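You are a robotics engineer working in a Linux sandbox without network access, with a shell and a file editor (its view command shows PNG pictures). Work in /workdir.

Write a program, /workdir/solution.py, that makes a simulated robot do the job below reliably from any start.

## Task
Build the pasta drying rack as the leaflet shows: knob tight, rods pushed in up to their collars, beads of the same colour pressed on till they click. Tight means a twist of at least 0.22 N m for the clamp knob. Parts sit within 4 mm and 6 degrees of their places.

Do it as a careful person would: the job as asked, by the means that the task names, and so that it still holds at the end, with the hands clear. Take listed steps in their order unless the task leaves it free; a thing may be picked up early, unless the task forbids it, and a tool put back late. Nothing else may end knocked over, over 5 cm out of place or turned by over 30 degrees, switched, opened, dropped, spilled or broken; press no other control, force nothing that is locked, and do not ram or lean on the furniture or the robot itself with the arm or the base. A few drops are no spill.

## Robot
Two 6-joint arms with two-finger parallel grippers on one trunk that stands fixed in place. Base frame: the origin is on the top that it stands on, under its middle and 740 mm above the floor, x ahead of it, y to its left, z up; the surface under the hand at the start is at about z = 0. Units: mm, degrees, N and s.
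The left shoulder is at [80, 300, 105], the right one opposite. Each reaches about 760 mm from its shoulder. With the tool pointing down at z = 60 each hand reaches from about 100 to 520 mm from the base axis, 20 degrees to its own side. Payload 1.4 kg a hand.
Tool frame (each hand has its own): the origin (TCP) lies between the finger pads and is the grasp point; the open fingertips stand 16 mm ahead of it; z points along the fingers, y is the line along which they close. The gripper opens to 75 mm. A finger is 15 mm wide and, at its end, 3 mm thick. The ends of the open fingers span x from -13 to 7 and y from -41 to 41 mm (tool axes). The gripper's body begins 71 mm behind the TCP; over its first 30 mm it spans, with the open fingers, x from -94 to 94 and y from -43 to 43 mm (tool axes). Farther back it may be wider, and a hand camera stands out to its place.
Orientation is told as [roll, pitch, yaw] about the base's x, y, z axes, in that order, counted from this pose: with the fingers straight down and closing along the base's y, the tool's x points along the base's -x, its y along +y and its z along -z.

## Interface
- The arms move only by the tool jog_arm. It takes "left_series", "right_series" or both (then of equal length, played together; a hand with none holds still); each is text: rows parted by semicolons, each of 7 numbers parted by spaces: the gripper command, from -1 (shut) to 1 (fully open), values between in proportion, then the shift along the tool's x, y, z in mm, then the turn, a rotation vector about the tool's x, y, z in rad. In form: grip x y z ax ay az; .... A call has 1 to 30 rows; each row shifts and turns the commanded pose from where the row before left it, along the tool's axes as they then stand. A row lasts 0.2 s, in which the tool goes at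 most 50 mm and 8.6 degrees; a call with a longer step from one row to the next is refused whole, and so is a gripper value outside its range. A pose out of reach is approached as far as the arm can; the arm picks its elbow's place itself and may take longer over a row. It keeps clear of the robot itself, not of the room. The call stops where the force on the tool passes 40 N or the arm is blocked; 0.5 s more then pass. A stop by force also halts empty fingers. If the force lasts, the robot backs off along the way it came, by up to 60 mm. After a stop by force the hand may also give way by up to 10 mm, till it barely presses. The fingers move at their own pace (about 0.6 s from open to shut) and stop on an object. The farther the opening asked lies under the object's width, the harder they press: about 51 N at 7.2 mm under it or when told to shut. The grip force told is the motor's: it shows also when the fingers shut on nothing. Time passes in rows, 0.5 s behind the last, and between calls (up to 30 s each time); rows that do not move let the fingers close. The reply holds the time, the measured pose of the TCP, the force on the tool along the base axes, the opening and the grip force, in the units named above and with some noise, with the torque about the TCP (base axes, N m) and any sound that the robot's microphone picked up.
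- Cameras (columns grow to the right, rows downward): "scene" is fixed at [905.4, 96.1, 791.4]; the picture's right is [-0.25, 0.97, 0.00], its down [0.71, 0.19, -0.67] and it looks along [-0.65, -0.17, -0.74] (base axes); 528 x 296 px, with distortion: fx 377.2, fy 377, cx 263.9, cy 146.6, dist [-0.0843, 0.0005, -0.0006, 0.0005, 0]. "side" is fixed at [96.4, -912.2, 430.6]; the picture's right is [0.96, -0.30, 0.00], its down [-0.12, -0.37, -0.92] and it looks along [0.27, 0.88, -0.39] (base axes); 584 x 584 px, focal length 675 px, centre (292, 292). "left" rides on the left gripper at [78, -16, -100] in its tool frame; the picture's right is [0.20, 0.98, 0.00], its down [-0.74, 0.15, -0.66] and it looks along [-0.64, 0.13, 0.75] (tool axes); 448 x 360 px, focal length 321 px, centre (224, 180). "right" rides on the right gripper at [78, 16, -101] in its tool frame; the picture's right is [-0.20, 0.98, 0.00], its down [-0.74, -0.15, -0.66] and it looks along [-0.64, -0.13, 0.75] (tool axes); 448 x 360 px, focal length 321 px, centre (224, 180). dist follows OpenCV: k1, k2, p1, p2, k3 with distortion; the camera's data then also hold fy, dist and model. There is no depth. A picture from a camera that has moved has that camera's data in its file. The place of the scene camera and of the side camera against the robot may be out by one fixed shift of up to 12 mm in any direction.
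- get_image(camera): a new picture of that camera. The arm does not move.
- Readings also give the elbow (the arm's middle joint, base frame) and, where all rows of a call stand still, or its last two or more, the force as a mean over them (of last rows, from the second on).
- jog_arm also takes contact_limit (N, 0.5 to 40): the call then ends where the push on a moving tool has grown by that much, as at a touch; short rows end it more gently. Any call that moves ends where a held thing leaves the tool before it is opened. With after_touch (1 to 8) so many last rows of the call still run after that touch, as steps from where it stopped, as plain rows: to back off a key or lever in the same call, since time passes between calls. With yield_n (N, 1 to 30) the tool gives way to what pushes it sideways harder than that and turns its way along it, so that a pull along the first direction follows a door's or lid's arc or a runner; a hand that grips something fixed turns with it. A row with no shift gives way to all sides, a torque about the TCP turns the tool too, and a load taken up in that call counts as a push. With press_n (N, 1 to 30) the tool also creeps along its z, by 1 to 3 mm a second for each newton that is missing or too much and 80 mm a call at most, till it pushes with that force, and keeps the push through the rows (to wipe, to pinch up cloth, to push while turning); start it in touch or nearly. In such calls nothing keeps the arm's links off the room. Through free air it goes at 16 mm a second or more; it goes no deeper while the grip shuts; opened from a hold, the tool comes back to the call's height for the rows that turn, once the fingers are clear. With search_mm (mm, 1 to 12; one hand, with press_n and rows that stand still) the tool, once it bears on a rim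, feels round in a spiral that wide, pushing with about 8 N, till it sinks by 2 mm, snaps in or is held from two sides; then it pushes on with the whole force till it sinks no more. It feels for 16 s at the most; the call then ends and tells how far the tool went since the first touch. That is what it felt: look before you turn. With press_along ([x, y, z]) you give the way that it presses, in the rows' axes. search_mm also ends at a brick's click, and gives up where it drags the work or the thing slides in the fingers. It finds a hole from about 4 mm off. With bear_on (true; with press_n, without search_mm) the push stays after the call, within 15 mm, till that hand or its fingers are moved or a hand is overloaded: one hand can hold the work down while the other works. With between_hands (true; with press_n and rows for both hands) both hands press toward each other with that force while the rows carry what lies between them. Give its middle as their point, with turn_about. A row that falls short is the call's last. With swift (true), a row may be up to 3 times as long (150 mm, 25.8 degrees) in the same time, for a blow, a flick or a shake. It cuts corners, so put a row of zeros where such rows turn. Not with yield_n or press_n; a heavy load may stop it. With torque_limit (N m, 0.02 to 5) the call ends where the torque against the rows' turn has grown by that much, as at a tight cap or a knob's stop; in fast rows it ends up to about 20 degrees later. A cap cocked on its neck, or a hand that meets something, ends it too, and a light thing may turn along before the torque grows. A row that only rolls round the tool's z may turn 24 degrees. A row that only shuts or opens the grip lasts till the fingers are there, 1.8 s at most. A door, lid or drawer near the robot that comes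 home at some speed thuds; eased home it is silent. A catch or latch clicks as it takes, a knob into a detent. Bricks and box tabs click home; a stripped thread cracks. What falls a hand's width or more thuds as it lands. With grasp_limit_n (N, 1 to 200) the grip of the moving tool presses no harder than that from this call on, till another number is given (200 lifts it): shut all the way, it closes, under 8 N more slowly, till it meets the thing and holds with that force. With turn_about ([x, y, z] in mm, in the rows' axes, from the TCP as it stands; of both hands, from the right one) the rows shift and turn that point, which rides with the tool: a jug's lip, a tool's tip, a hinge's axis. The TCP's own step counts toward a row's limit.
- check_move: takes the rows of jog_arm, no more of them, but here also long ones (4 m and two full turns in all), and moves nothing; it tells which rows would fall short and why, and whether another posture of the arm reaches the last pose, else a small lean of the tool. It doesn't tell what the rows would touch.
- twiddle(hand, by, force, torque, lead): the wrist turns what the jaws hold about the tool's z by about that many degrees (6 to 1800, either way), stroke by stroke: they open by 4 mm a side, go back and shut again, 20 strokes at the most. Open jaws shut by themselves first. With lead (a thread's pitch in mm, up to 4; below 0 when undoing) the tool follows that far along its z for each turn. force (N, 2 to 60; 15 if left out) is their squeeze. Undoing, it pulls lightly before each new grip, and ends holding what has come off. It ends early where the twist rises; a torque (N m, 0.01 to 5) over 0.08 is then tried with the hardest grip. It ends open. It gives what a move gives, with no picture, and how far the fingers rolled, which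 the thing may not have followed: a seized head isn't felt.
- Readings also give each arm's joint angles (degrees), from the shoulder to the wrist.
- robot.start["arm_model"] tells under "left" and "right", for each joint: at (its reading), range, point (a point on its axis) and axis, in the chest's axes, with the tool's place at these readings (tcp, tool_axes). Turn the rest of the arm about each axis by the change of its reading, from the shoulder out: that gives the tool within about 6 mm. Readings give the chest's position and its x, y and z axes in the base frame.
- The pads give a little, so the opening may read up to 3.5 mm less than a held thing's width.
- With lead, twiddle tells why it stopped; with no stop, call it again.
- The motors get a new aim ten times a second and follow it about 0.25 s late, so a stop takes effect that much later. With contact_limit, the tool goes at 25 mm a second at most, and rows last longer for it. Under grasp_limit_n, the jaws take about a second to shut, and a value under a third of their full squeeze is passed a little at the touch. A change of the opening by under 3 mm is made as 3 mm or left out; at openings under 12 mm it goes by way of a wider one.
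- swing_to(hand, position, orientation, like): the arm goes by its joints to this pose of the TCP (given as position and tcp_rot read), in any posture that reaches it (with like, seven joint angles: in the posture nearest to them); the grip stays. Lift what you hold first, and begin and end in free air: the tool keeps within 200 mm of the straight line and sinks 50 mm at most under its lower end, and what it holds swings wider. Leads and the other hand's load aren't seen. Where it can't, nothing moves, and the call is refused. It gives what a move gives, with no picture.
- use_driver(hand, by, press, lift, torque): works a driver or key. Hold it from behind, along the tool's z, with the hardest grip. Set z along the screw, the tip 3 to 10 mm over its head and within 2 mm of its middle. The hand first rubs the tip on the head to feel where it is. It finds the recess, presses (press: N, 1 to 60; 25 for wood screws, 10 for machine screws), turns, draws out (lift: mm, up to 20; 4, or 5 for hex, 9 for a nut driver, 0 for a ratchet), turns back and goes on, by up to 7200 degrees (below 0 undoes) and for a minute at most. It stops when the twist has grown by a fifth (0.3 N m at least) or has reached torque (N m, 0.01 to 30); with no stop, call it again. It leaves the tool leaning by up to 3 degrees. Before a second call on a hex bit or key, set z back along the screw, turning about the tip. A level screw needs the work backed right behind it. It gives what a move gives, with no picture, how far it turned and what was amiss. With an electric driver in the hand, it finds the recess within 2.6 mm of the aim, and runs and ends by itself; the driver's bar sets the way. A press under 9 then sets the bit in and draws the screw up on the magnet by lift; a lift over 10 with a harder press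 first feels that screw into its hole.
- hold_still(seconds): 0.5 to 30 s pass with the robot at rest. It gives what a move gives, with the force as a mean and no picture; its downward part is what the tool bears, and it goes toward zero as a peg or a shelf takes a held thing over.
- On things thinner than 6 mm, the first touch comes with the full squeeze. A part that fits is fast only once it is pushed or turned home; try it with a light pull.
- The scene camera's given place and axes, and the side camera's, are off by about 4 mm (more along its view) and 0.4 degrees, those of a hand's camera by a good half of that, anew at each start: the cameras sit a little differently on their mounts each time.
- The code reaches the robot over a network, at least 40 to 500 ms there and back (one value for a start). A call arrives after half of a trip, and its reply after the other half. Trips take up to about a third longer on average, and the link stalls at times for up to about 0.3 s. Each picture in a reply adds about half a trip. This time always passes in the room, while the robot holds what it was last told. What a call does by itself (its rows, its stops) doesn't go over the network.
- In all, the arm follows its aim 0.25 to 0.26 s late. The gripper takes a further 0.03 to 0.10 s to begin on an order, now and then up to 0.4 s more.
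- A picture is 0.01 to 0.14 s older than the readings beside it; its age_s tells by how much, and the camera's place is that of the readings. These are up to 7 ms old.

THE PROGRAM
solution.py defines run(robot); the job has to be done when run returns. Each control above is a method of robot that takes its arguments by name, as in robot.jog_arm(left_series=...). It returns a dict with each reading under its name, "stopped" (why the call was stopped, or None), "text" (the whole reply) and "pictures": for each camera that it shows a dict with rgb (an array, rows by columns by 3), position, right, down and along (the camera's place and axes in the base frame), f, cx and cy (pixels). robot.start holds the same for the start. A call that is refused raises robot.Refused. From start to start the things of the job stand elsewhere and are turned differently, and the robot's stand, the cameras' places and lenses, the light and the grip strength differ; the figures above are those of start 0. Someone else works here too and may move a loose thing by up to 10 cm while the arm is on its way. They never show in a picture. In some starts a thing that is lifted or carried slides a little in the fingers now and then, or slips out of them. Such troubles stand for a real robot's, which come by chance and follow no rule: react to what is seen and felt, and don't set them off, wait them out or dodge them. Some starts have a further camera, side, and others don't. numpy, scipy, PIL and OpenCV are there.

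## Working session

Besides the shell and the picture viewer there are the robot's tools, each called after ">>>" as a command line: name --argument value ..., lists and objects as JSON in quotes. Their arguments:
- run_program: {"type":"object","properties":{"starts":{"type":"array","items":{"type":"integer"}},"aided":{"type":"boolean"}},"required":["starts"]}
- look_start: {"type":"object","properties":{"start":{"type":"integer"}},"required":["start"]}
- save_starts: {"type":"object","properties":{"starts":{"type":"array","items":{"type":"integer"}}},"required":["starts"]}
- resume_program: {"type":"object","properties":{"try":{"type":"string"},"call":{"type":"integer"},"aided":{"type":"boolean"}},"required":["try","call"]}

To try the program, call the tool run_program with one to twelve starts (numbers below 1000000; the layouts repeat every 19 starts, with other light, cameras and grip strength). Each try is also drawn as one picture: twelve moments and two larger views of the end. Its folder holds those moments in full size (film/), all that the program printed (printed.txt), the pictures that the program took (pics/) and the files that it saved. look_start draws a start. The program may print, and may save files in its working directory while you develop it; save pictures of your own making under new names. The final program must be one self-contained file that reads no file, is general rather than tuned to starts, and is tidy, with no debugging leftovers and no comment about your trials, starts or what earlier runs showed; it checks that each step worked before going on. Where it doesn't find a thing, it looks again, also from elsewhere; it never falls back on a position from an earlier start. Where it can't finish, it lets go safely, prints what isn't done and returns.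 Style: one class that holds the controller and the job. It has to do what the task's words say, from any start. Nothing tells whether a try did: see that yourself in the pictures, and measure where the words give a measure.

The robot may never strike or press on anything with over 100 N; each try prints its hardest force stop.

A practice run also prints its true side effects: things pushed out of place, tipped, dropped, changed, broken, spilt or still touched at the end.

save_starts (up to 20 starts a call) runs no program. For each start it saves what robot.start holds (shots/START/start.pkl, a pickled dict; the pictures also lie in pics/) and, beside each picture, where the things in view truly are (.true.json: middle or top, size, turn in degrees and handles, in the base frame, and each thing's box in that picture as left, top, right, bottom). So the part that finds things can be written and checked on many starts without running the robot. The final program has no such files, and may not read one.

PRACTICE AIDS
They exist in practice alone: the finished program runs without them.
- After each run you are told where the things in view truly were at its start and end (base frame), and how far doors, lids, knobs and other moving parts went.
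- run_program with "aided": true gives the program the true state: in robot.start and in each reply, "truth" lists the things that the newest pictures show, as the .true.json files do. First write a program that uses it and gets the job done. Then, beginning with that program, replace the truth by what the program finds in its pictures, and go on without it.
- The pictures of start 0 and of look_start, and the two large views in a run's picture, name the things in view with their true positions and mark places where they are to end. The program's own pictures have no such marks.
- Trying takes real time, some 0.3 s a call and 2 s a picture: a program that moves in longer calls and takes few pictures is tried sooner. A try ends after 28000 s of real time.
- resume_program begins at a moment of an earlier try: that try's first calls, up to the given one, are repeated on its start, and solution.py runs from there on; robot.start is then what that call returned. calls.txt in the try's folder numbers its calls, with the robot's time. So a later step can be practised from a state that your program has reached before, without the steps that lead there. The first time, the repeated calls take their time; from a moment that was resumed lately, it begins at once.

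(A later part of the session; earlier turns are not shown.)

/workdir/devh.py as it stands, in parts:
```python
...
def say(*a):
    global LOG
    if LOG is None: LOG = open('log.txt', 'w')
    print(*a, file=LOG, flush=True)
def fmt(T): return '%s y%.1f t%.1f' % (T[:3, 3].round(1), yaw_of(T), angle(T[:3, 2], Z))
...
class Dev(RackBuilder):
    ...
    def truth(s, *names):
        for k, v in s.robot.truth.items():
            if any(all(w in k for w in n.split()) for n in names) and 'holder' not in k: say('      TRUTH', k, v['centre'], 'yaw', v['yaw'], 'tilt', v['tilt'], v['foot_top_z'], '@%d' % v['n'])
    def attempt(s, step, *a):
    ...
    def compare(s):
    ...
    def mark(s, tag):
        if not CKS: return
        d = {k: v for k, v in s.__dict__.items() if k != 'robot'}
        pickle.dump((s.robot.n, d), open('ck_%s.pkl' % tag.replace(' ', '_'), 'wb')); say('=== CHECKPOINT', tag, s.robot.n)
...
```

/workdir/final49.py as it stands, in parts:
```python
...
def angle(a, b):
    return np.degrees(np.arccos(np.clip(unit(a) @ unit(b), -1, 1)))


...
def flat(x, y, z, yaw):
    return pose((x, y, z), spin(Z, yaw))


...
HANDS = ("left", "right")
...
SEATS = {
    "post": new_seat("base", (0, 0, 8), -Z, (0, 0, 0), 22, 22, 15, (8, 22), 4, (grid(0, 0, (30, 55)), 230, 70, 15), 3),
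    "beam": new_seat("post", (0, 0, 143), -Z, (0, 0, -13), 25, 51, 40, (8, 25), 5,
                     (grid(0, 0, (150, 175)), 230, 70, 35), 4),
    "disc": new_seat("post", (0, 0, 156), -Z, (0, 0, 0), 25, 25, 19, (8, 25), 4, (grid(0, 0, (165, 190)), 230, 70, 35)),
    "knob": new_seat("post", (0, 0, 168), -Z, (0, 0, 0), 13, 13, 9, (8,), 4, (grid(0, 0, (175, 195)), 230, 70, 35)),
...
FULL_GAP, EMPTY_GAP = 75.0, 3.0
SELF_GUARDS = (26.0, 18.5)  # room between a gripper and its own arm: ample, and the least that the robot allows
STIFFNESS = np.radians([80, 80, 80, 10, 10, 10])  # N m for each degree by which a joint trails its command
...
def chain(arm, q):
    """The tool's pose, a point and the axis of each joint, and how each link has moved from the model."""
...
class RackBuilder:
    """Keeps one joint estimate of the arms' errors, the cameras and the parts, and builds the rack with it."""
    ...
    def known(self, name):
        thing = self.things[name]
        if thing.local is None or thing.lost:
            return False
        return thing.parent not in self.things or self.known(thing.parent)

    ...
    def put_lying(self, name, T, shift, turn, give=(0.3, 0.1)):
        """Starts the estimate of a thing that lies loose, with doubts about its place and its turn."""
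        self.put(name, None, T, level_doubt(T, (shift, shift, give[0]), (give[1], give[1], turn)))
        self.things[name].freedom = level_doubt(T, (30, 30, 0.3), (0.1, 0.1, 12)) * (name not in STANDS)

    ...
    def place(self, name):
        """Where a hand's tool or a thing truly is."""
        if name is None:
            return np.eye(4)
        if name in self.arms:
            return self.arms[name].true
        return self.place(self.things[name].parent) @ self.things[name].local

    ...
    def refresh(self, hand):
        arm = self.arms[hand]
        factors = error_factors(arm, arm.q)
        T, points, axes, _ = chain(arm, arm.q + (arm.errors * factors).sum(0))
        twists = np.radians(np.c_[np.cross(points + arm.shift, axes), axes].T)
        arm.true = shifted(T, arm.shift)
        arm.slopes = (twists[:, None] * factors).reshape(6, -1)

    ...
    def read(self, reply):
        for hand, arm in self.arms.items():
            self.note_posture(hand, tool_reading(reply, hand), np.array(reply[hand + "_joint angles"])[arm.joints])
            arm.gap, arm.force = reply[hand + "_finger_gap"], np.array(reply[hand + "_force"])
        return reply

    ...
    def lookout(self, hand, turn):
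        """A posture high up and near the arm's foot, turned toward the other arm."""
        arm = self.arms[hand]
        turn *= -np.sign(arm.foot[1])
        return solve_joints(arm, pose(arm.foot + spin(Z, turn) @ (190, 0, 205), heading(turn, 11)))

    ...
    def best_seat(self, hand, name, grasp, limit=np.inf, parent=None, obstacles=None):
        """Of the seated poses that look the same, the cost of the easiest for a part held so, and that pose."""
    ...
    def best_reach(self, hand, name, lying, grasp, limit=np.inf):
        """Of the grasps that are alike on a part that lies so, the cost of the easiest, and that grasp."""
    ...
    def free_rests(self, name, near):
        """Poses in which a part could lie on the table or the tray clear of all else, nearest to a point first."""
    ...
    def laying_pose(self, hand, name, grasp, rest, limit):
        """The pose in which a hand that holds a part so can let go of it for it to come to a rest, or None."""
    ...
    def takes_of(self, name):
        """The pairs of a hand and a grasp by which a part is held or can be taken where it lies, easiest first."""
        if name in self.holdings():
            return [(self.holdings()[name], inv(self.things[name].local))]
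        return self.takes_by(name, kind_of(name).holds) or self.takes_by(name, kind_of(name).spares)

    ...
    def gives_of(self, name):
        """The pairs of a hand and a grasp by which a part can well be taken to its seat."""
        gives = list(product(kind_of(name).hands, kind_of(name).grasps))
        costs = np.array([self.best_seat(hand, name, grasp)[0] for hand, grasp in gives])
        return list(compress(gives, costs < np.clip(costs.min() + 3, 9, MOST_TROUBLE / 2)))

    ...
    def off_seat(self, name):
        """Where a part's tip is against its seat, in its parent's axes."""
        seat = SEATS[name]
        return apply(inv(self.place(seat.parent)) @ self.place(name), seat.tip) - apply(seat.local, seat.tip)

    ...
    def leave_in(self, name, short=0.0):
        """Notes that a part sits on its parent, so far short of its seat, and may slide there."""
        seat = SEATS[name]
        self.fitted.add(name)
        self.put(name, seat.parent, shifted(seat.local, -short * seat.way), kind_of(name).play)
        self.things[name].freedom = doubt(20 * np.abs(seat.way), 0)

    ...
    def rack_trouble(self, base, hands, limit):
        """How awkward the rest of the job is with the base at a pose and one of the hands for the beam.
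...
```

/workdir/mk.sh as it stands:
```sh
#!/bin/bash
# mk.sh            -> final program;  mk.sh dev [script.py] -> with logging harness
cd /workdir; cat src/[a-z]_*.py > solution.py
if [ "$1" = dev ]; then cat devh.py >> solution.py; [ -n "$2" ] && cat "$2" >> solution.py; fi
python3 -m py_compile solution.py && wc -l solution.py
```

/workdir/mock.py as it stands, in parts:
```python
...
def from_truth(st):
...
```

View /workdir/v/m164.png

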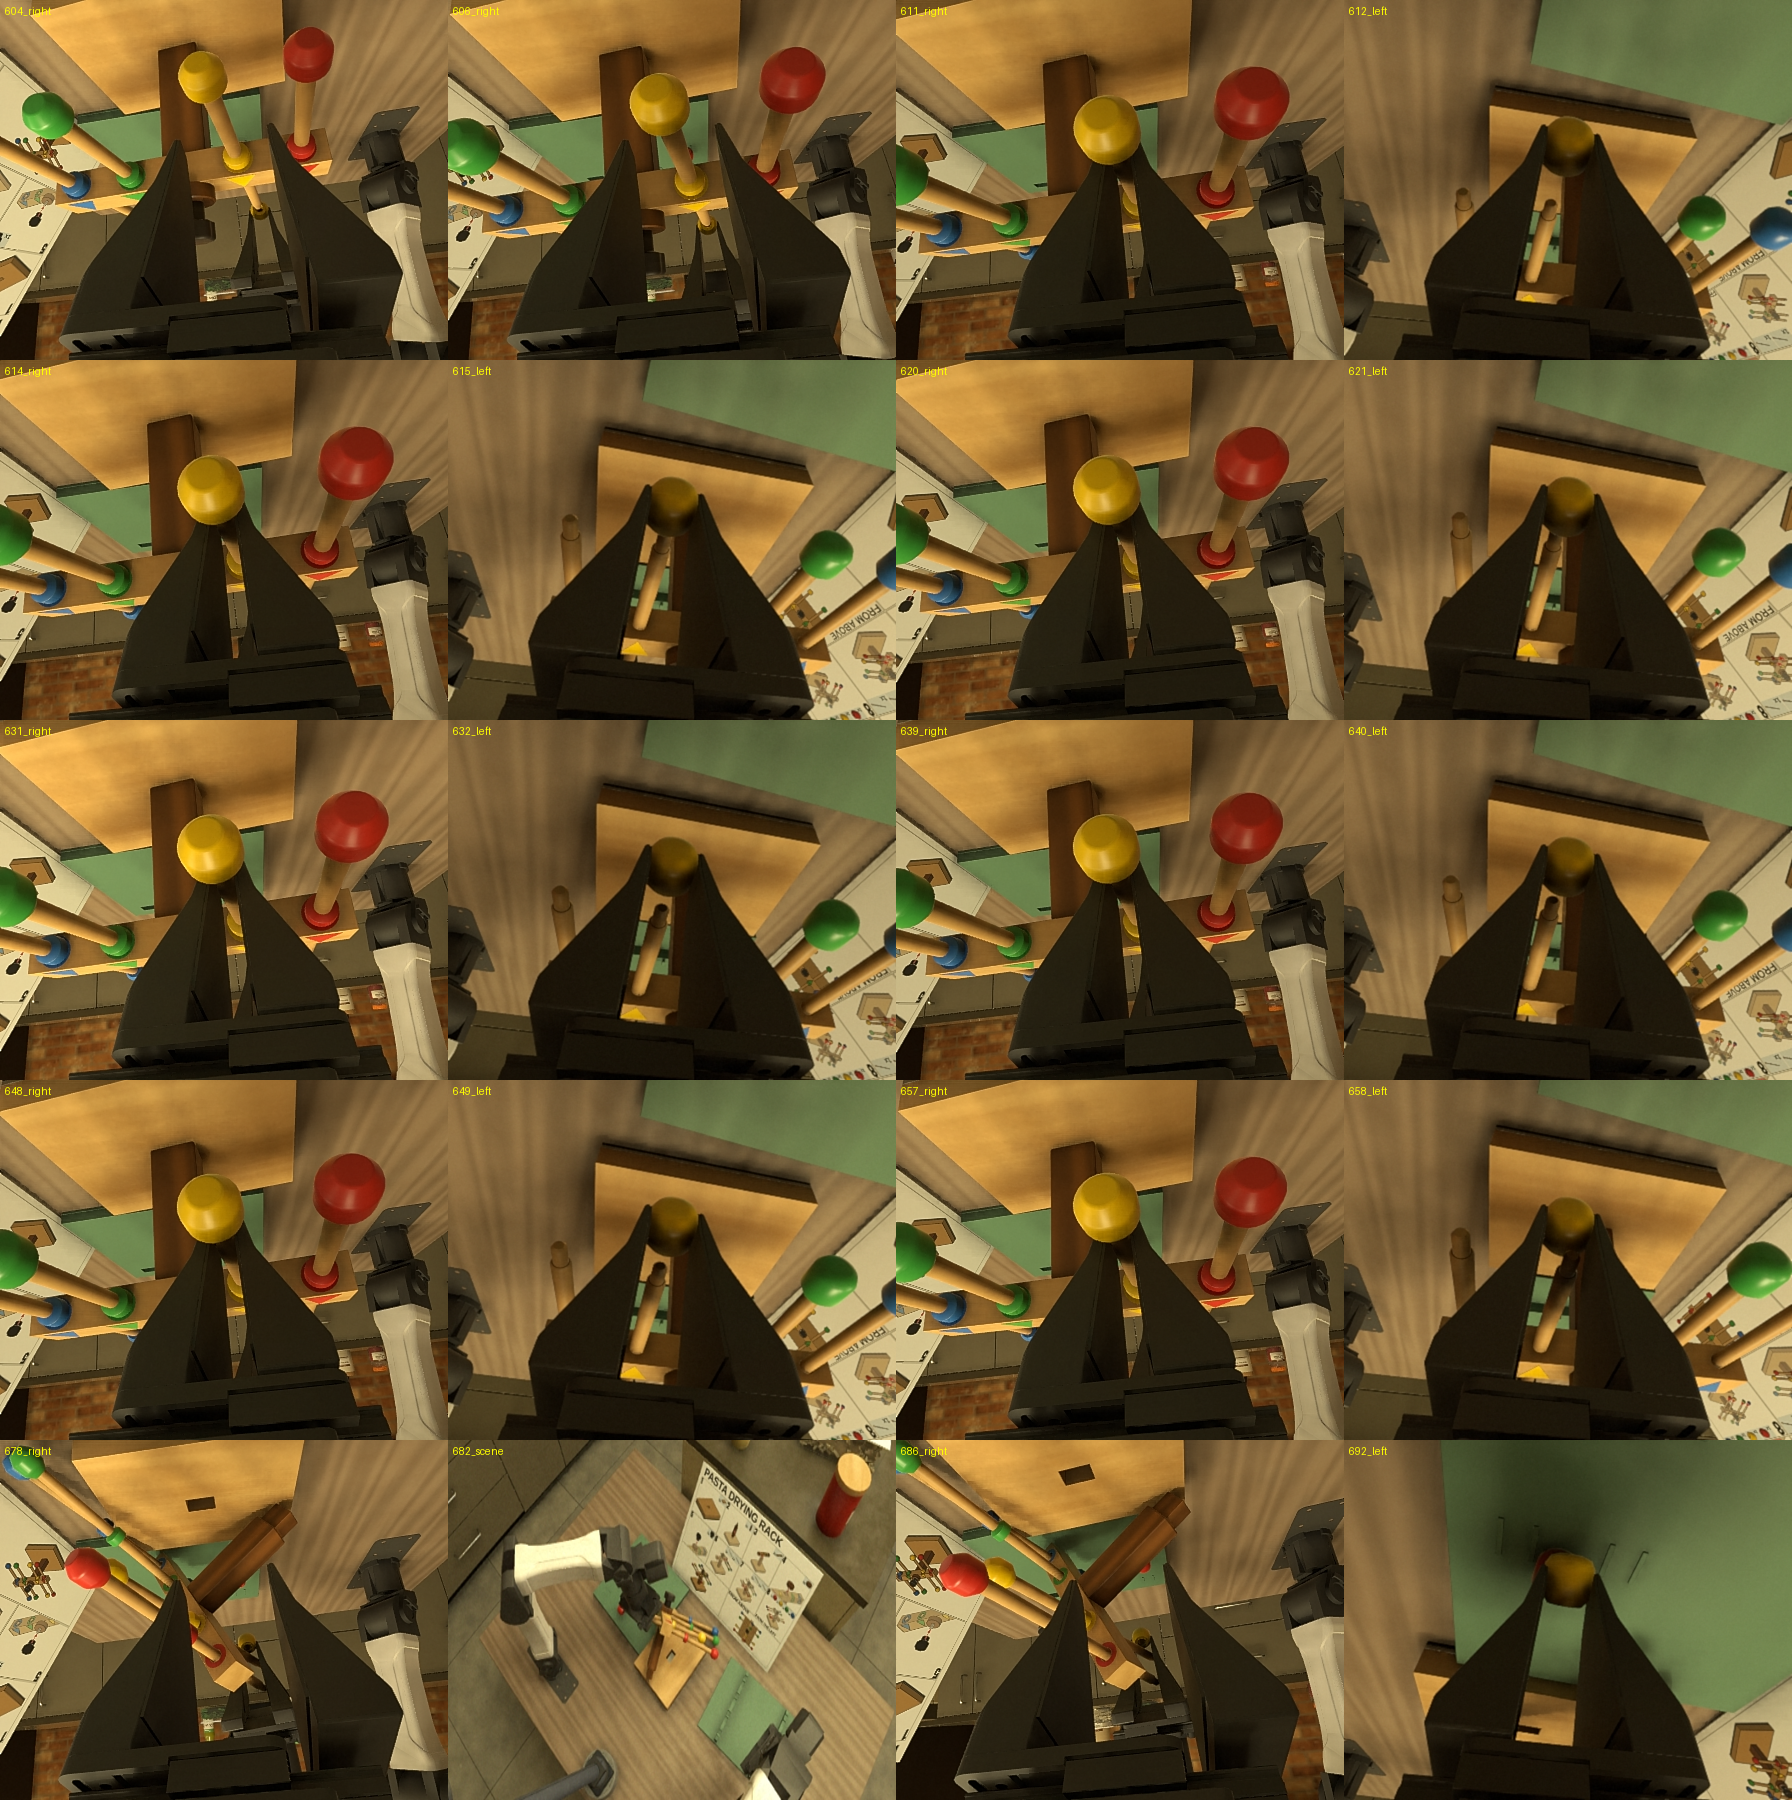

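```bash
cd /workdir && cat > t71.py <<'E'
from mock import *
c=from_truth(2); g=Dev.attempt.__globals__; g['LOG']=open('v/mock71.txt','w')
for n in c.things:
    if c.known(n): print(n,fmt(c.place(n)))
print([a.foot for a in c.arms.values()])
E
python3 t71.py; cat runs/049_start173/printed.txt | head -3; ls runs/049_start173; cat devh.py
```

```text
left camera [157.  299.6 289.3] y111.6 t128.7
left fingers [247.8 332.1 205.1] y-170.0 t169.6
right camera [ 157.8 -301.1  290.9] y68.5 t128.7
right fingers [ 247.6 -332.7  206. ] y170.0 t169.6
scene camera [-206.1 -711.8  680.5] y-37.6 t127.5
mast [0. 0. 0.] y0.0 t0.0
tray [324. 161.   0.] y-1.0 t0.0
holder [ 321. -365.    0.] y8.0 t0.0
leaflet [464.5 -96.    0. ] y0.0 t0.0
base [220. -96.   0.] y-1.0 t0.0
post [406. 244.   4.] y-1.0 t0.0
beam [322.  81.  29.] y-1.0 t0.0
disc [351. 245.  16.] y-91.0 t0.0
knob [346. 151.  16.] y-2.0 t0.0
red rod [ 297. -368.   29.] y8.0 t0.0
red bead [239. 173.  26.] y-2.0 t0.0
yellow rod [ 347. -361.   29.] y8.0 t0.0
yellow bead [294. 171.  26.] y-2.0 t0.0
green rod [ 396. -354.   29.] y8.0 t0.0
green bead [241. 248.  26.] y-2.0 t0.0
blue rod [ 248. -375.   29.] y8.0 t0.0
blue bead [296. 246.  26.] y-2.0 t0.0
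[array([ 60.1, 299.9,   0. ]), array([  60.1, -300.1,    0. ])]
Trouble: there is no room to turn the red rod round
Trouble: there is no room to turn the red rod round
Trouble: there is no room to turn the red rod round
calls.txt
film
film.png
pics
printed.txt
solution.py


# ======================= DEV HARNESS =======================
import pickle, time, traceback, os
np.set_printoptions(linewidth=200, suppress=True, precision=2)
class Rec:
    def __init__(s, robot, n0=0):
        s.r = robot; s.start = robot.start; s.Refused = robot.Refused; s.calls = []; s.n = n0; s.truth = {}; s.t = 0; s.see(robot.start)
    def see(s, r):
        tr = r.get('truth') or []
        if isinstance(tr, dict): tr = tr['things']
        for t in tr: s.truth[t['name']] = dict(t, n=s.n)
        s.t = r.get('time', s.t)
    def __getattr__(s, k):
        f = getattr(s.r, k)
        def call(**kw):
            r = f(**kw); s.n += 1; s.see(r); s.calls.append((s.n, k, kw, dict(r))); return r
        return call
LOG = None
def say(*a):
    global LOG
    if LOG is None: LOG = open('log.txt', 'w')
    print(*a, file=LOG, flush=True)
def fmt(T): return '%s y%.1f t%.1f' % (T[:3, 3].round(1), yaw_of(T), angle(T[:3, 2], Z))
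_fit = fit_edges; FITS = []
def fit_edges(*a, **k):
    f = _fit(*a, **k); FITS.append(f); return f
class Dev(RackBuilder):
    marks = {}
    def picture(s, hand):
        v = super().picture(hand); v.n = s.robot.n; say('#%d t%.0f PIC %s' % (v.n, s.robot.t, hand)); return v
    def track(s, view, name, *a, **k):
        FITS.clear(); T0 = inv(view.T) @ s.place(name); W0 = s.place(name); r = super().track(view, name, *a, **k)
        F = [f for f in FITS if f]
        if F:
            f = max(F, key=lambda f: f.match * f.count ** .3); o = offset(W0, f.T)
            s.marks.setdefault(getattr(view, 'n', 0), []).append((name, r, f.edges.pixels.astype(np.float32), f.support.astype(np.float32)))
            if name not in ('tray', 'holder') or not r or np.abs(o[:3]).max() > 2:
                say('    %-12s %s m%.2f n%d d%s %s -> %s' % (name, r, f.match, f.count, o[:3].round(1), np.degrees(o[3:]).round(1), fmt(s.place(name))))
        return r
    def judge(s, views, name, T, give):
        r = super().judge(views, name, T, give); s.worths.append((round(float(r[0]), 2), T[:3, 3].round().astype(int).tolist(), round(yaw_of(T)), round(angle(T[:3, 2], Z)))); return r
    def advance(s, hand, name, local, probe, aside):
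        a = s.off_seat(name); r = super().advance(hand, name, local, probe, aside); say('   ADV', name, probe, r, 'aside', np.round(aside + np.zeros(3), 1), 'from', a.round(1), 'to', s.off_seat(name).round(1)); return r
    def rub(s, hand, name, force, reach=0):
        a = s.off_seat(name); super().rub(hand, name, force, reach); say('   RUB', name, force, 'from', a.round(1), 'to', s.off_seat(name).round(1))
    def lay_anew(s, name, gives):
        t = time.process_time(); say('   LAY ANEW', name); super().lay_anew(name, gives); say('   LAID', name, fmt(s.place(name)), 'cpu %.0f' % (time.process_time() - t))
    def find(s, view, name, *a, **k):
        t = time.time(); s.worths = []; r = super().find(view, name, *a, **k); say('   find', name, r, '%.1fs' % (time.time() - t), sorted(s.worths)[::-1][:4]); return r
    def drive(s, ways, **o):
        p0 = {h: s.arms[h].true[:3, 3] for h in ways}; r = super().drive(ways, **o)
        known = ('time', 'left', 'right', 'chest')
        extra = [l[:110] for l in r['text'].split('\n') if not l.startswith(known) or 'reach' in l or ' hand' in l]
        for h, poses in ways.items():
            a = s.arms[h]
            say('#%d t%.0f %s %dr %s d%s at%s dq%s F%s M%s g%.1f %s' % (s.robot.n, s.robot.t, h[0], len(poses), {k: np.round(v, 2).tolist() for k, v in o.items()} or '', (a.true[:3, 3] - p0[h]).round(1), a.true[:3, 3].round(1),
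                (s.aimed(h) - a.q).round(1), a.force, r[h + '_moment'], a.gap, ' | '.join(extra)))
        return r
    def truth(s, *names):
        for k, v in s.robot.truth.items():
            if any(all(w in k for w in n.split()) for n in names) and 'holder' not in k: say('      TRUTH', k, v['centre'], 'yaw', v['yaw'], 'tilt', v['tilt'], v['foot_top_z'], '@%d' % v['n'])
    def attempt(s, step, *a):
        tag = '_'.join([step.__name__, *map(str, a)])
        if step.__name__ == 'fit' and 'red bead' in s.fitted: tag = 'check_' + a[0]
        if tag in s.__dict__.setdefault('passed', []): return True
        s.mark(tag); say('=== STEP', tag, 't%.0f cpu%.0f' % (s.robot.t, time.process_time()), time.strftime('%H:%M:%S')); r = super().attempt(step, *a)
        say('=== END', tag, r); s.compare(); s.dump()
        if r: s.passed.append(tag)
        if tag == STOP: raise SystemExit
        return r
    def recover(s):
        say('=== RECOVER'); s.compare(); return super().recover()
    def compare(s):
        o = []
        for k, v in s.robot.truth.items():
            if k in TRUE_NAMES and v['n'] > s.__dict__.get('compared', -1) and s.things[TRUE_NAMES[k]].local is not None:
                n = TRUE_NAMES[k]; e = apply(s.place(n), s.things[n].shape.centre)
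                key = (v['centre'], v['yaw'], v['tilt'])
                if s.__dict__.setdefault('told', {}).get(n) != key or np.abs(e - v['centre']).max() > 3.5:
                    o.append('%s %s y%.0f t%.0f e%s' % (n, np.round(v['centre']).astype(int), v['yaw'], v['tilt'], (e - v['centre']).round().astype(int)))
                s.told[n] = key
        s.compared = s.robot.n; say('      TRUTH', ' | '.join(o))
    def mark(s, tag):
        if not CKS: return
        d = {k: v for k, v in s.__dict__.items() if k != 'robot'}
        pickle.dump((s.robot.n, d), open('ck_%s.pkl' % tag.replace(' ', '_'), 'wb')); say('=== CHECKPOINT', tag, s.robot.n)
    def dump(s):
        for c in s.robot.calls:
            for p in c[3].get('pictures', {}).values():
                if 'rgb' in p and not KEEP: p['jpg'] = cv2.imencode('.jpg', p.pop('rgb'), [1, 95])[1]
        pickle.dump(dict(start=s.robot.start, calls=s.robot.calls, marks=s.marks), open('log.pkl', 'wb'))
def upgrade(c):
    c.__dict__.setdefault("guard", 26); c.__dict__.setdefault("swerve", 0)
    for a in c.arms.values():
        a.__dict__.setdefault('width', 0)
        for l in a.links: l.guard = ARM_GUARD
    c.__dict__.setdefault('fitted', set())
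    for n, t in c.things.items():
        w = n.split(); f = globals().get(w[-1] + '_shape')
        if f: t.shape = f(*w[:-1])
        elif w[-1] == 'fingers': t.shape = finger_outline()
        t.shape.__dict__.setdefault('guard', 0); t.shape.__dict__.setdefault('leeway', .3); t.shape.__dict__.setdefault('bored', False); t.__dict__.setdefault('misses', 0)
def run(robot):
    if RESUME:
        n, d = pickle.load(open(RESUME, 'rb')); c = Dev.__new__(Dev); c.__dict__.update(d); c.robot = Rec(robot, n)
        if 'left_position' in robot.start: c.read(robot.start)
        c.marks = {}; upgrade(c)
    else: c = Dev(Rec(robot))
    try: script(c)
    except BaseException: say(traceback.format_exc()); print(traceback.format_exc()[-700:])
    c.dump(); print('calls', c.robot.n, 'pics', sum(k[1] == 'get_image' for k in c.robot.calls), 'cpu %.0f' % time.process_time())
KEEP = False; RESUME = None; CKS = True; STOP = None
TRUE_NAMES = {'pasta rack base': 'base', 'pasta rack post': 'post', 'pasta rack beam': 'beam', 'clamp disc': 'disc', 'clamp knob': 'knob',
              **{c + ' drying rod': c + ' rod' for c in HOLES}, **{c + ' end bead': c + ' bead' for c in HOLES}}
_need = need
def need(condition, complaint):
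    if not condition: say('!!! FAIL', complaint)
    _need(condition, complaint)
def script(c): c.build()
```

```bash
cd /workdir && cat > t71.py <<'E'
from mock import *
c=from_truth(2); g=Dev.attempt.__globals__; g['LOG']=open('v/mock71.txt','w')
t=time.process_time()
db=c.drag_base; c.drag_base=lambda w:(print('   drag',fmt(w[-1]),flush=True),db(w))
print(c.attempt(c.fit,'post'), c.attempt(c.fit_beam), fmt(c.place('base')), 'cpu %.0f'%(time.process_time()-t),flush=True)
for n in ('disc','knob','blue rod','green rod','yellow rod'): c.leave_in(n)
for h,a in c.arms.items():
    q=c.lookout(h,-10); a.q=q; a.command=a.reading=chain(a,q)[0]; c.refresh(h)
K=g['kind_of']('red rod')
for guard in g['SELF_GUARDS']:
  c.guard=guard
  for x,y,yaw in [(255,-76,-1),(255,-76,-5),(255,-76,4),(250,-70,-3),(270,-70,-3),(270,-70,4),(290,-70,4),(250,-70,11)]:
    c.put_lying('base',flat(x,y,0,yaw),1,.3)
    print(guard,(x,y,yaw),'rack %.1f'%c.rack_trouble(c.place('base'),HANDS,60),'seat',[round(c.best_seat('right','red rod',q)[0],1) for q in K.grasps],'reach',[round(c.best_reach('right','red rod',c.place('red rod'),q)[0],1) for q in K.grasps],flush=True)
E
(timeout 400 python3 t71.py > v/t71.out 2>&1 &); grep -n "GOOD_RACK\|EASIEST_RACK\|MOST_TROUBLE =\|SELF_GUARDS =\|MOST_TROUBLE," src/*.py | head; cat > s164.py <<'E'
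CKS = True
_press = RackBuilder.press_bead
def press_bead(s, name, rod):
    s.mark('press_' + name); say('   PRESS', name, s.off_seat(name).round(1)); s.compare()
    return _press(s, name, rod)
Dev.press_bead = press_bead
_sight = RackBuilder.sight
def sight(s, hand, name):
    try: return _sight(s, hand, name)
    finally:
        if 'bead' in name: say('   SIGHT', name, s.off_seat(name).round(1), 'est', s.place(name)[:3,3].round(1), fmt(s.place(SEATS[name].parent))); s.truth(name, SEATS[name].parent, 'base')
Dev.sight = sight
STOP = 'fit_bead_red bead'
E
./mk.sh dev s164.py
```

```text
src/d_arm.py:7:SELF_GUARDS = (26.0, 18.5)  # room between a gripper and its own arm: ample, and the least that the robot allows
src/e_see.py:8:MOST_TROUBLE, GOOD_RACK, EASIEST_RACK = 40.0, 20.0, 10.0
src/h_hands.py:36:        kind, best = kind_of(name), (MOST_TROUBLE, None, None)
src/j_job.py:41:        if np.isfinite(self.rack_trouble(start, hands, GOOD_RACK)):
src/j_job.py:44:        best = (3 * GOOD_RACK, [])
src/j_job.py:46:            if effort + EASIEST_RACK > best[0]:
2510 solution.py
```

>>> run_program --starts '[164]' --aided true

```text
start 164: the program ran to its end; ended at 1146 s after 661 calls; force stops 0; side effects: none; picture: runs/050_start164/film.png
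truly, at the start (base frame, mm): pasta rack base middle [348.0, -32.0, 15.0], turned -86.0 degrees; pasta rack post middle [475.0, 280.0, 95.0], turned -90.0 degrees; pasta rack beam middle [395.0, 115.0, 29.0], turned -90.0 degrees; clamp disc middle [417.0, 291.0, 22.0], turned 14.0 degrees; red drying rod middle [359.0, -285.0, 29.0], turned 4.0 degrees; yellow drying rod middle [409.0, -281.0, 29.0], turned 4.0 degrees; green drying rod middle [459.0, -278.0, 29.0], turned 4.0 degrees; blue drying rod middle [309.0, -288.0, 29.0], turned 4.0 degrees; clamp knob middle [468.0, 179.0, 31.0], turned 144.0 degrees; red end bead middle [310.0, 205.0, 26.0], turned 160.0 degrees; yellow end bead middle [365.0, 205.0, 26.0], turned 160.0 degrees; green end bead middle [310.0, 280.0, 26.0], turned 160.0 degrees; blue end bead middle [365.0, 280.0, 26.0], turned 160.0 degrees; rod holder middle [383.0, -283.0, 15.0], turned -86.0 degrees; pasta rack parts holder middle [395.0, 195.0, 9.0], turned -90.0 degrees; pasta drying rack leaflet middle [615.0, -40.0, 133.0], turned -90.0 degrees
truly, at the end (base frame, mm): pasta rack base middle [347.0, -31.0, 15.0], turned -85.0 degrees; pasta rack post middle [347.0, -31.0, 99.0], turned -86.0 degrees; pasta rack beam middle [347.0, -31.0, 151.0], turned -87.0 degrees; clamp disc middle [347.0, -31.0, 170.0], turned -52.0 degrees; red drying rod middle [259.0, -35.0, 150.0], turned 3.0 degrees; yellow drying rod middle [305.0, -34.0, 150.0], turned 3.0 degrees; green drying rod middle [389.0, -29.0, 150.0], turned 3.0 degrees; blue drying rod middle [434.0, -28.0, 150.0], turned 3.0 degrees; clamp knob middle [347.0, -31.0, 191.0], turned 25.0 degrees; red end bead middle [252.0, 84.0, 150.0], turned 4.0 degrees; yellow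 end bead middle [299.0, 85.0, 150.0], turned 4.0 degrees; green end bead middle [383.0, 90.0, 150.0], turned 3.0 degrees; blue end bead middle [429.0, 91.0, 150.0], turned 3.0 degrees; rod holder middle [383.0, -283.0, 15.0], turned -86.0 degrees; pasta rack parts holder middle [395.0, 195.0, 9.0], turned -90.0 degrees; pasta drying rack leaflet middle [615.0, -40.0, 133.0], turned -90.0 degrees
Traceback (most recent call last):
  File "solution.py", line 2487, in run
    try: script(c)
         ~~~~~~^^^
  File "solution.py", line 2497, in script
    def script(c): c.build()
                   ~~~~~~~^^
  File "solution.py", line 2367, in build
    while steps and self.attempt(*steps[0][1:]):
                    ~~~~~~~~~~~~^^^^^^^^^^^^^^^
  File "solution.py", line 2447, in attempt
    if tag == STOP: raise SystemExit
                    ^^^^^^^^^^^^^^^^
SystemExit

calls 661 pics 177 cpu 97
```

```bash
cd /workdir; cat v/t71.out; grep -n "=== STEP" runs/050_start164/log.txt; awk '/=== STEP fit_bead_blue/,0' runs/050_start164/log.txt | grep -E "STEP|SIGHT|TRUTH (blue|green|yellow|red)|ADV|RUB|PRESS|FAIL|click|snap" | cut -c1-170 | head -120
```

```text
   drag [290. -50.   0.] y-3.0 t0.0
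True True [290.4 -50.4   0. ] y-3.0 t0.0 cpu 18
26.0 (255, -76, -1) rack 18.7 seat [inf, np.float64(9.2), np.float64(11.5), inf, np.float64(18.1), np.float64(8.5), inf, inf, np.float64(11.8), np.float64(18.5)] reach [inf, inf, inf, inf, inf, inf, np.float64(13.1), inf, inf, inf]
26.0 (255, -76, -5) rack inf seat [inf, inf, inf, inf, inf, inf, inf, inf, inf, inf] reach [inf, inf, inf, inf, inf, inf, np.float64(13.1), inf, inf, inf]
26.0 (255, -76, 4) rack 16.2 seat [inf, np.float64(9.2), np.float64(7.0), inf, inf, np.float64(7.5), np.float64(8.6), inf, np.float64(12.9), np.float64(8.9)] reach [inf, inf, inf, inf, inf, inf, np.float64(13.1), inf, inf, inf]
26.0 (250, -70, -3) rack 27.0 seat [inf, np.float64(17.1), inf, inf, inf, np.float64(18.3), inf, inf, inf, inf] reach [inf, inf, inf, inf, inf, inf, np.float64(13.1), inf, inf, inf]
26.0 (270, -70, -3) rack 15.5 seat [np.float64(14.1), np.float64(5.8), np.float64(6.5), inf, np.float64(7.3), np.float64(5.8), np.float64(10.9), inf, np.float64(7.0), np.float64(8.7)] reach [inf, inf, inf, inf, inf, inf, np.float64(13.1), inf, inf, inf]
26.0 (270, -70, 4) rack 15.0 seat [inf, np.float64(6.8), np.float64(5.6), inf, np.float64(9.4), np.float64(5.8), np.float64(6.0), np.float64(21.6), np.float64(7.8), np.float64(6.3)] reach [inf, inf, inf, inf, inf, inf, np.float64(13.1), inf, inf, inf]
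26.0 (290, -70, 4) rack 14.4 seat [np.float64(10.5), np.float64(5.8), np.float64(4.9), inf, np.float64(6.7), np.float64(5.5), np.float64(5.0), np.float64(15.8), np.float64(6.4), np.float64(5.6)] reach [inf, inf, inf, inf, inf, inf, np.float64(13.1), inf, inf, inf]
26.0 (250, -70, 11) rack 14.9 seat [inf, np.float64(11.6), np.float64(6.2), inf, inf, np.float64(7.6), np.float64(5.9), inf, np.float64(16.3), np.float64(7.6)] reach [inf, inf, inf, inf, inf, inf, np.float64(13.1), inf, inf, inf]
18.5 (255, -76, -1) rack 18.4 seat [inf, np.float64(8.9), np.float64(8.8), inf, np.float64(12.8), np.float64(7.8), np.float64(16.9), inf, np.float64(11.8), np.float64(11.7)] reach [inf, inf, inf, inf, inf, inf, np.float64(13.1), inf, inf, inf]
18.5 (255, -76, -5) rack 22.8 seat [inf, np.float64(12.7), np.float64(13.1), inf, np.float64(12.8), np.float64(11.9), inf, inf, np.float64(19.2), inf] reach [inf, inf, inf, inf, inf, inf, np.float64(13.1), inf, inf, inf]
18.5 (255, -76, 4) rack 16.2 seat [inf, np.float64(9.2), np.float64(7.0), inf, inf, np.float64(7.5), np.float64(8.6), inf, np.float64(12.9), np.float64(8.4)] reach [inf, inf, inf, inf, inf, inf, np.float64(13.1), inf, inf, inf]
18.5 (250, -70, -3) rack 21.0 seat [inf, np.float64(11.2), np.float64(11.9), inf, np.float64(9.5), np.float64(11.0), inf, inf, np.float64(14.4), inf] reach [inf, inf, inf, inf, inf, inf, np.float64(13.1), inf, inf, inf]
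18.5 (270, -70, -3) rack 15.5 seat [np.float64(11.4), np.float64(5.8), np.float64(6.4), inf, np.float64(7.0), np.float64(5.8), np.float64(9.9), inf, np.float64(7.0), np.float64(8.4)] reach [inf, inf, inf, inf, inf, inf, np.float64(13.1), inf, inf, inf]
18.5 (270, -70, 4) rack 15.0 seat [inf, np.float64(6.8), np.float64(5.6), inf, np.float64(9.4), np.float64(5.8), np.float64(6.0), np.float64(20.0), np.float64(7.8), np.float64(6.3)] reach [inf, inf, inf, inf, inf, inf, np.float64(13.1), inf, inf, inf]
18.5 (290, -70, 4) rack 14.4 seat [np.float64(10.5), np.float64(5.8), np.float64(4.9), inf, np.float64(6.7), np.float64(5.5), np.float64(5.0), np.float64(15.8), np.float64(6.4), np.float64(5.6)] reach [inf, inf, inf, inf, inf, inf, np.float64(13.1), inf, inf, inf]
18.5 (250, -70, 11) rack 14.9 seat [inf, np.float64(11.6), np.float64(6.2), inf, inf, np.float64(7.6), np.float64(5.9), inf, np.float64(16.3), np.float64(7.6)] reach [inf, inf, inf, inf, inf, inf, np.float64(13.1), inf, inf, inf]
2:=== STEP survey t0 cpu1 13:17:11
103:=== STEP fit_post t51 cpu30 13:18:17
170:=== STEP fit_beam t137 cpu33 13:19:39
222:=== STEP fit_disc t180 cpu35 13:20:22
280:=== STEP start_knob t224 cpu38 13:21:03
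323:=== STEP tighten_knob t258 cpu39 13:21:35
484:=== STEP fit_blue rod t558 cpu42 13:26:17
565:=== STEP fit_green rod t629 cpu50 13:27:36
652:=== STEP fit_yellow rod t683 cpu56 13:28:42
749:=== STEP fit_red rod t735 cpu60 13:29:44
884:=== STEP fit_bead_blue bead t835 cpu68 13:32:03
1005:=== STEP fit_bead_green bead t909 cpu80 13:34:02
1122:=== STEP fit_bead_yellow bead t971 cpu84 13:35:30
1272:=== STEP fit_bead_red bead t1059 cpu91 13:37:48
=== STEP fit_bead_blue bead t835 cpu68 13:32:03
   SIGHT blue bead [ 2.2 44.8 -4.7] est [430.  131.2 152.7] [435.6 -32.5 150.2] y2.8 t2.8
      TRUTH blue drying rod [435.0, -31.0, 151.0] yaw -32.0 tilt 87 [133.0, 169.0] @484
      TRUTH blue end bead [428.0, 131.0, 154.0] yaw 141.0 tilt 91 [144.0, 164.0] @484
   SIGHT blue bead [-1.9 22.9  0.6] est [427.1 109.  157.8] [435.7 -32.5 150.2] y2.8 t2.9
      TRUTH blue drying rod [435.0, -31.0, 151.0] yaw -32.0 tilt 87 [133.0, 169.0] @487
      TRUTH blue end bead [425.0, 108.0, 159.0] yaw -76.0 tilt 87 [148.0, 170.0] @487
   SIGHT blue bead [-0.1  3.6 -0.3] est [429.9  89.7 155.9] [435.8 -32.6 150.2] y2.8 t2.9
      TRUTH blue drying rod [435.0, -31.0, 151.0] yaw -32.0 tilt 87 [133.0, 169.0] @492
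      TRUTH blue end bead [428.0, 89.0, 157.0] yaw -86.0 tilt 87 [147.0, 168.0] @492
   ADV blue bead 10 True aside [0. 0. 0.] from [ 0.4 14.9  0.3] to [-0.1  3.6 -0.3]
   PRESS blue bead [-0.1  3.7 -0.1]
      TRUTH red rod [259 -40 151] y-18 t87 e[1 1 0] | yellow rod [306 -38 151] y-18 t87 e[0 2 0] | blue rod [435 -31 151] y-32 t87 e[ 1 -1 -1] | blue bead [428  89 157] y
#497 t894 l 5r  d[-0.7 -2.1 -0.8] at[429.3  86.4 167.4] dq[  3.8   0.3   0.  -12.6 -13.6   0. ] F[ 1.8 12.9  3.5] M[0.27, 0.05, 0.06] g19.6 heard: snap
#497 t894 r 3r  d[-0.5  0.5  0.2] at[ 439.3 -108.8  147.3] dq[  4.3  -0.2  -1.1  -6.1 -13.7  -0.4] F[ -4.2 -15.8  -2.5] M[-0.18, 0.0, -0.22] g8.7 heard: snap
=== STEP fit_bead_green bead t909 cpu80 13:34:02
   SIGHT green bead [-1.8 40.6  0.3] est [379.8 128.9 155.3] [389.7 -30.4 150.6] y2.9 t1.8
      TRUTH green drying rod [389.0, -29.0, 151.0] yaw -11.0 tilt 88 [135.0, 166.0] @528
      TRUTH green end bead [378.0, 128.0, 156.0] yaw 49.0 tilt 90 [146.0, 166.0] @528
   SIGHT green bead [ 0.9 21.3  0.1] est [383.7 110.1 154.1] [389.8 -30.  150.1] y2.9 t1.7
      TRUTH green drying rod [389.0, -29.0, 151.0] yaw -11.0 tilt 88 [135.0, 166.0] @531
      TRUTH green end bead [382.0, 110.0, 155.0] yaw -54.0 tilt 88 [144.0, 166.0] @531
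   SIGHT green bead [ 0.4  4.2 -0.6] est [384.4  93.  152.8] [390.2 -30.  150. ] y2.9 t1.6
      TRUTH green drying rod [389.0, -29.0, 151.0] yaw -11.0 tilt 88 [135.0, 166.0] @535
      TRUTH green end bead [382.0, 93.0, 154.0] yaw -51.0 tilt 88 [143.0, 165.0] @535
   ADV green bead 10 True aside [0. 0. 0.] from [-0.5 14.7  0.3] to [ 0.4  4.2 -0.6]
   PRESS green bead [ 0.2  4.5 -0.3]
      TRUTH red rod [259 -37 151] y-9 t88 e[2 1 0] | green rod [389 -29 151] y-11 t88 e[ 1 -1 -1] | green bead [382  93 154] y-51 t88 e[ 2  0 -1] | blue bead [428  93 150
#540 t958 l 5r  d[ 0.3 -1.1  0.3] at[384.9  89.8 164.8] dq[  3.2  -0.2   0.2 -13.3 -13.1   0. ] F[-1.1 13.6  0.3] M[0.3, 0.02, 0.13] g19.6 heard: snap
#540 t958 r 3r  d[-0.1  1.3  0.2] at[ 395.1 -105.1  150. ] dq[  3.6  -0.5  -0.6  -7.6 -13.6  -0.5] F[ -1.  -14.1  -2.8] M[-0.16, -0.05, -0.08] g8.7 heard: snap
=== STEP fit_bead_yellow bead t971 cpu84 13:35:30
   SIGHT yellow bead [-0.5 41.4 -2.5] est [296.3 124.  151. ] [306.  -36.2 151.2] y3.3 t1.2
      TRUTH yellow drying rod [304.0, -34.0, 151.0] yaw -11.0 tilt 88 [136.0, 166.0] @572
      TRUTH yellow end bead [294.0, 123.0, 151.0] yaw 44.0 tilt 91 [141.0, 161.0] @572
   SIGHT yellow bead [-1.1 22.4 -1. ] est [297.1 104.9 151.9] [306.1 -36.2 151. ] y3.2 t1.1
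      TRUTH yellow drying rod [304.0, -34.0, 151.0] yaw -11.0 tilt 88 [136.0, 166.0] @575
      TRUTH yellow end bead [295.0, 104.0, 152.0] yaw -6.0 tilt 90 [141.0, 162.0] @575
   ADV yellow bead 10 False aside [0. 0. 0.] from [ 0.5 14.6  0.3] to [-0.2 12.9  0.3]
   SIGHT yellow bead [ 0.8 21.1 -0.8] est [298.5 102.9 151.2] [305.5 -37.  150.5] y3.2 t1.0
      TRUTH yellow drying rod [304.0, -35.0, 151.0] yaw -9.0 tilt 89 [136.0, 165.0] @581
      TRUTH yellow end bead [296.0, 102.0, 151.0] yaw -5.0 tilt 90 [140.0, 161.0] @581
   RUB yellow bead 1.5 from [-0.5 13.8 -0.3] to [-1.4  5.5  1.7]
   SIGHT yellow bead [-1.1  3.7  1. ] est [298.5  85.3 153.4] [306.3 -37.1 151.1] y3.1 t0.9
      TRUTH yellow drying rod [305.0, -35.0, 151.0] yaw -6.0 tilt 89 [137.0, 165.0] @589
      TRUTH yellow end bead [297.0, 85.0, 153.0] yaw 4.0 tilt 90 [143.0, 164.0] @589
   ADV yellow bead 10 True aside [-1.4  0.   1.7] from [-1.4  5.5  1.7] to [-1.1  3.7  1. ]
   PRESS yellow bead [-0.8  3.3  0.4]
      TRUTH yellow rod [305 -35 151] y-6 t89 e[ 1 -2  0] | blue rod [435 -26 150] y4 t90 e[1 1 0] | knob [347 -31 191] y26 t0 e[ 1  0 -1] | yellow bead [297  85 153] y4 t
#594 t1040 l 4r  d[ 0.7 -1.7 -0.1] at[300.9  82.6 165.9] dq[  2.6   0.1  -1.4 -17.2 -10.9   0.6] F[-3.9 16.8 -2.9] M[0.33, -0.18, 0.08] g19.6 heard: snap
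#594 t1040 r 3r  d[0.3 0.4 0.5] at[ 312.1 -113.4  152.7] dq[  3.   -0.3  -0.9  -8.9 -13.    0.1] F[ -1.2 -15.3  -3.1] M[-0.13, -0.04, 0.03] g8.8 heard: snap
=== STEP fit_bead_red bead t1059 cpu91 13:37:48
   SIGHT red bead [-1.  41.1 -1.2] est [251.  122.4 151.7] [258.8 -37.5 150.9] y2.4 t1.2
      TRUTH red drying rod [257.0, -37.0, 150.0] yaw -5.0 tilt 89 [135.0, 164.0] @629
      TRUTH red end bead [249.0, 122.0, 151.0] yaw -164.0 tilt 90 [141.0, 161.0] @629
   SIGHT red bead [-1.6 22.1 -0. ] est [251.3 103.5 152.4] [258.8 -37.3 150.6] y2.4 t1.1
      TRUTH red drying rod [257.0, -37.0, 150.0] yaw -5.0 tilt 89 [135.0, 164.0] @632
      TRUTH red end bead [249.0, 103.0, 152.0] yaw -60.0 tilt 89 [141.0, 162.0] @632
   ADV red bead 10 False aside [0. 0. 0.] from [ 0.6 13.5  0.3] to [-1.4  9.4  0.9]
   SIGHT red bead [ 0.2 20.8 -1.6] est [252.7 101.7 149.8] [258.3 -38.  150.1] y2.4 t1.1
      TRUTH red drying rod [257.0, -37.0, 149.0] yaw -4.0 tilt 89 [135.0, 163.0] @638
      TRUTH red end bead [251.0, 101.0, 149.0] yaw -58.0 tilt 89 [138.0, 159.0] @638
   RUB red bead 1.5 from [ 1.3 13.3 -0.5] to [-0.1  3.5  0.3]
   SIGHT red bead [-0.5  2.3 -0.5] est [255.1  83.2 152.3] [259.7 -38.  151.3] y1.9 t1.1
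      TRUTH red drying rod [258.0, -38.0, 150.0] yaw -5.0 tilt 89 [136.0, 164.0] @646
      TRUTH red end bead [253.0, 83.0, 152.0] yaw -48.0 tilt 89 [141.0, 162.0] @646
   ADV red bead 10 True aside [-0.1  0.   0.3] from [-0.1  3.5  0.3] to [-0.5  2.3 -0.5]
   PRESS red bead [-0.4  2.4 -0.3]
#651 t1130 l 4r  d[ 0.3 -1.2  0.7] at[257.7  80.8 165.6] dq[  2.1   0.   -1.1 -19.  -10.2   0.2] F[-1.8 17.4 -0.9] M[0.16, -0.05, -0.03] g19.6 heard: snap
#651 t1130 r 3r  d[0.4 0.9 0.1] at[ 264.1 -114.9  151.1] dq[  2.7  -0.3  -1.1 -10.9 -12.1  -0.4] F[  0.2 -16.3  -0.5] M[-0.09, 0.01, -0.08] g8.8 heard: snap
```

```bash
cd /workdir && cat > t72.py <<'E'
from mock import *
c=from_truth(2); g=Dev.attempt.__globals__; g['LOG']=open('v/mock72.txt','w')
for n in ('post','beam','disc','knob','blue rod','green rod','yellow rod'): c.leave_in(n)
c.put_lying('base',flat(255,-76,0,-1),1,.3)
name='red rod'; t=time.process_time()
gives=c.gives_of(name); takes=c.takes_of(name)
print('gives',[(h,q[:3,3].round().tolist(),round(angle(q[:3,2],-Z))) for h,q in gives]); print('takes',[(h,q[:3,3].round().tolist(),round(angle((c.place(name)@q)[:3,2],-Z))) for h,q in takes],flush=True)
n=0;ok=0
for rest in g['islice'](c.free_rests(name,np.array([300,-210,0])),1500):
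    n+=1
    a=[round(c.best_reach(o,name,rest,gv,20)[0],1) for o,gv in gives]
    if np.isfinite(a).any():
        ok+=1; print(fmt(rest),a,[c.laying_pose(h,name,q,rest,20) is not None for h,q in takes],flush=True)
        if ok>8: break
    elif n<12: print('  no',fmt(rest),flush=True)
print(n,ok,time.process_time()-t)
E
(timeout 60 python3 t72.py > v/t72.out 2>&1 &); python3 - <<'E'
import re,glob,numpy as np
o=[]
for f in sorted(glob.glob('runs/0[2-5]*/log.txt')):
    L=open(f).read().split('\n')
    for i,l in enumerate(L):
        m=re.match(r'\s+ADV (\w+) bead 10 True .* to \[(.*)\]',l)
        if m:
            v=np.array(m.group(2).split(),float); nxt='\n'.join(L[i+1:i+22]); o.append((round(float(np.hypot(v[0],v[2])),1),v[1],'snap' in nxt,f[5:-8]))
print(len(o)); a=np.array([x[0] for x in o if x[2]]); print(np.percentile(a,[50,90,95,99,100])); print(sorted(o)[-14:]); print([x for x in o if not x[2]]); d=np.array([x[1] for x in o if x[2]]); print(np.percentile(d,[0,1,5,50,95,99,100]))
E
sleep 20; cat v/t72.out
```

```text
158
[1.1   2.3   2.74  3.824 6.4  ]
[(2.9, np.float64(1.7), True, '036_start90'), (2.9, np.float64(5.6), True, '040_start130'), (3.0, np.float64(3.8), False, '037_start110'), (3.0, np.float64(6.4), True, '037_start104'), (3.1, np.float64(3.3), True, '040_start128'), (3.5, np.float64(3.9), True, '037_start102'), (4.1, np.float64(3.8), True, '037_start105'), (6.4, np.float64(1.8), True, '035_start39'), (12.6, np.float64(6.4), False, '036_start92'), (13.4, np.float64(5.6), False, '036_start92'), (13.7, np.float64(3.5), False, '036_start92'), (14.4, np.float64(4.6), False, '036_start92'), (14.6, np.float64(5.1), False, '036_start92'), (16.5, np.float64(3.3), False, '036_start92')]
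[(1.1, np.float64(5.3), False, '033_start41'), (14.4, np.float64(4.6), False, '036_start92'), (13.4, np.float64(5.6), False, '036_start92'), (14.6, np.float64(5.1), False, '036_start92'), (16.5, np.float64(3.3), False, '036_start92'), (13.7, np.float64(3.5), False, '036_start92'), (12.6, np.float64(6.4), False, '036_start92'), (0.8, np.float64(2.8), False, '037_start106'), (3.0, np.float64(3.8), False, '037_start110'), (1.4, np.float64(2.7), False, '040_start142'), (1.2, np.float64(2.7), False, '040_start142')]
[1.1   1.346 2.    3.6   5.9   6.308 6.5  ]
gives [('right', [0.0, -48.0, 1.0], 20), ('right', [0.0, -48.0, 1.0], 15)]
takes [('right', [0.0, -46.0, 11.0], 0), ('right', [-0.0, -42.0, 10.0], 20), ('right', [0.0, 10.0, 11.0], 0), ('right', [-0.0, 14.0, 10.0], 20), ('right', [0.0, 10.0, 11.0], 0), ('right', [2.0, -46.0, 11.0], 10), ('right', [0.0, -48.0, 1.0], 0), ('right', [2.0, 6.0, 10.0], 22)]
  no [ 315.  -190.     8.6] y90.0 t1.3
  no [ 315.  -190.     8.6] y-90.0 t1.3
  no [ 280.  -190.     8.6] y90.0 t1.3
  no [ 280.  -190.     8.6] y-90.0 t1.3
  no [ 245.  -190.     8.6] y90.0 t1.3
  no [ 245.  -190.     8.6] y-90.0 t1.3
  no [ 210.  -190.     8.6] y90.0 t1.3
  no [ 210.  -190.     8.6] y-90.0 t1.3
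  no [ 175.  -190.     8.6] y90.0 t1.3
  no [ 175.  -190.     8.6] y-90.0 t1.3
  no [ 175.  -400.     8.6] y0.0 t1.3
```

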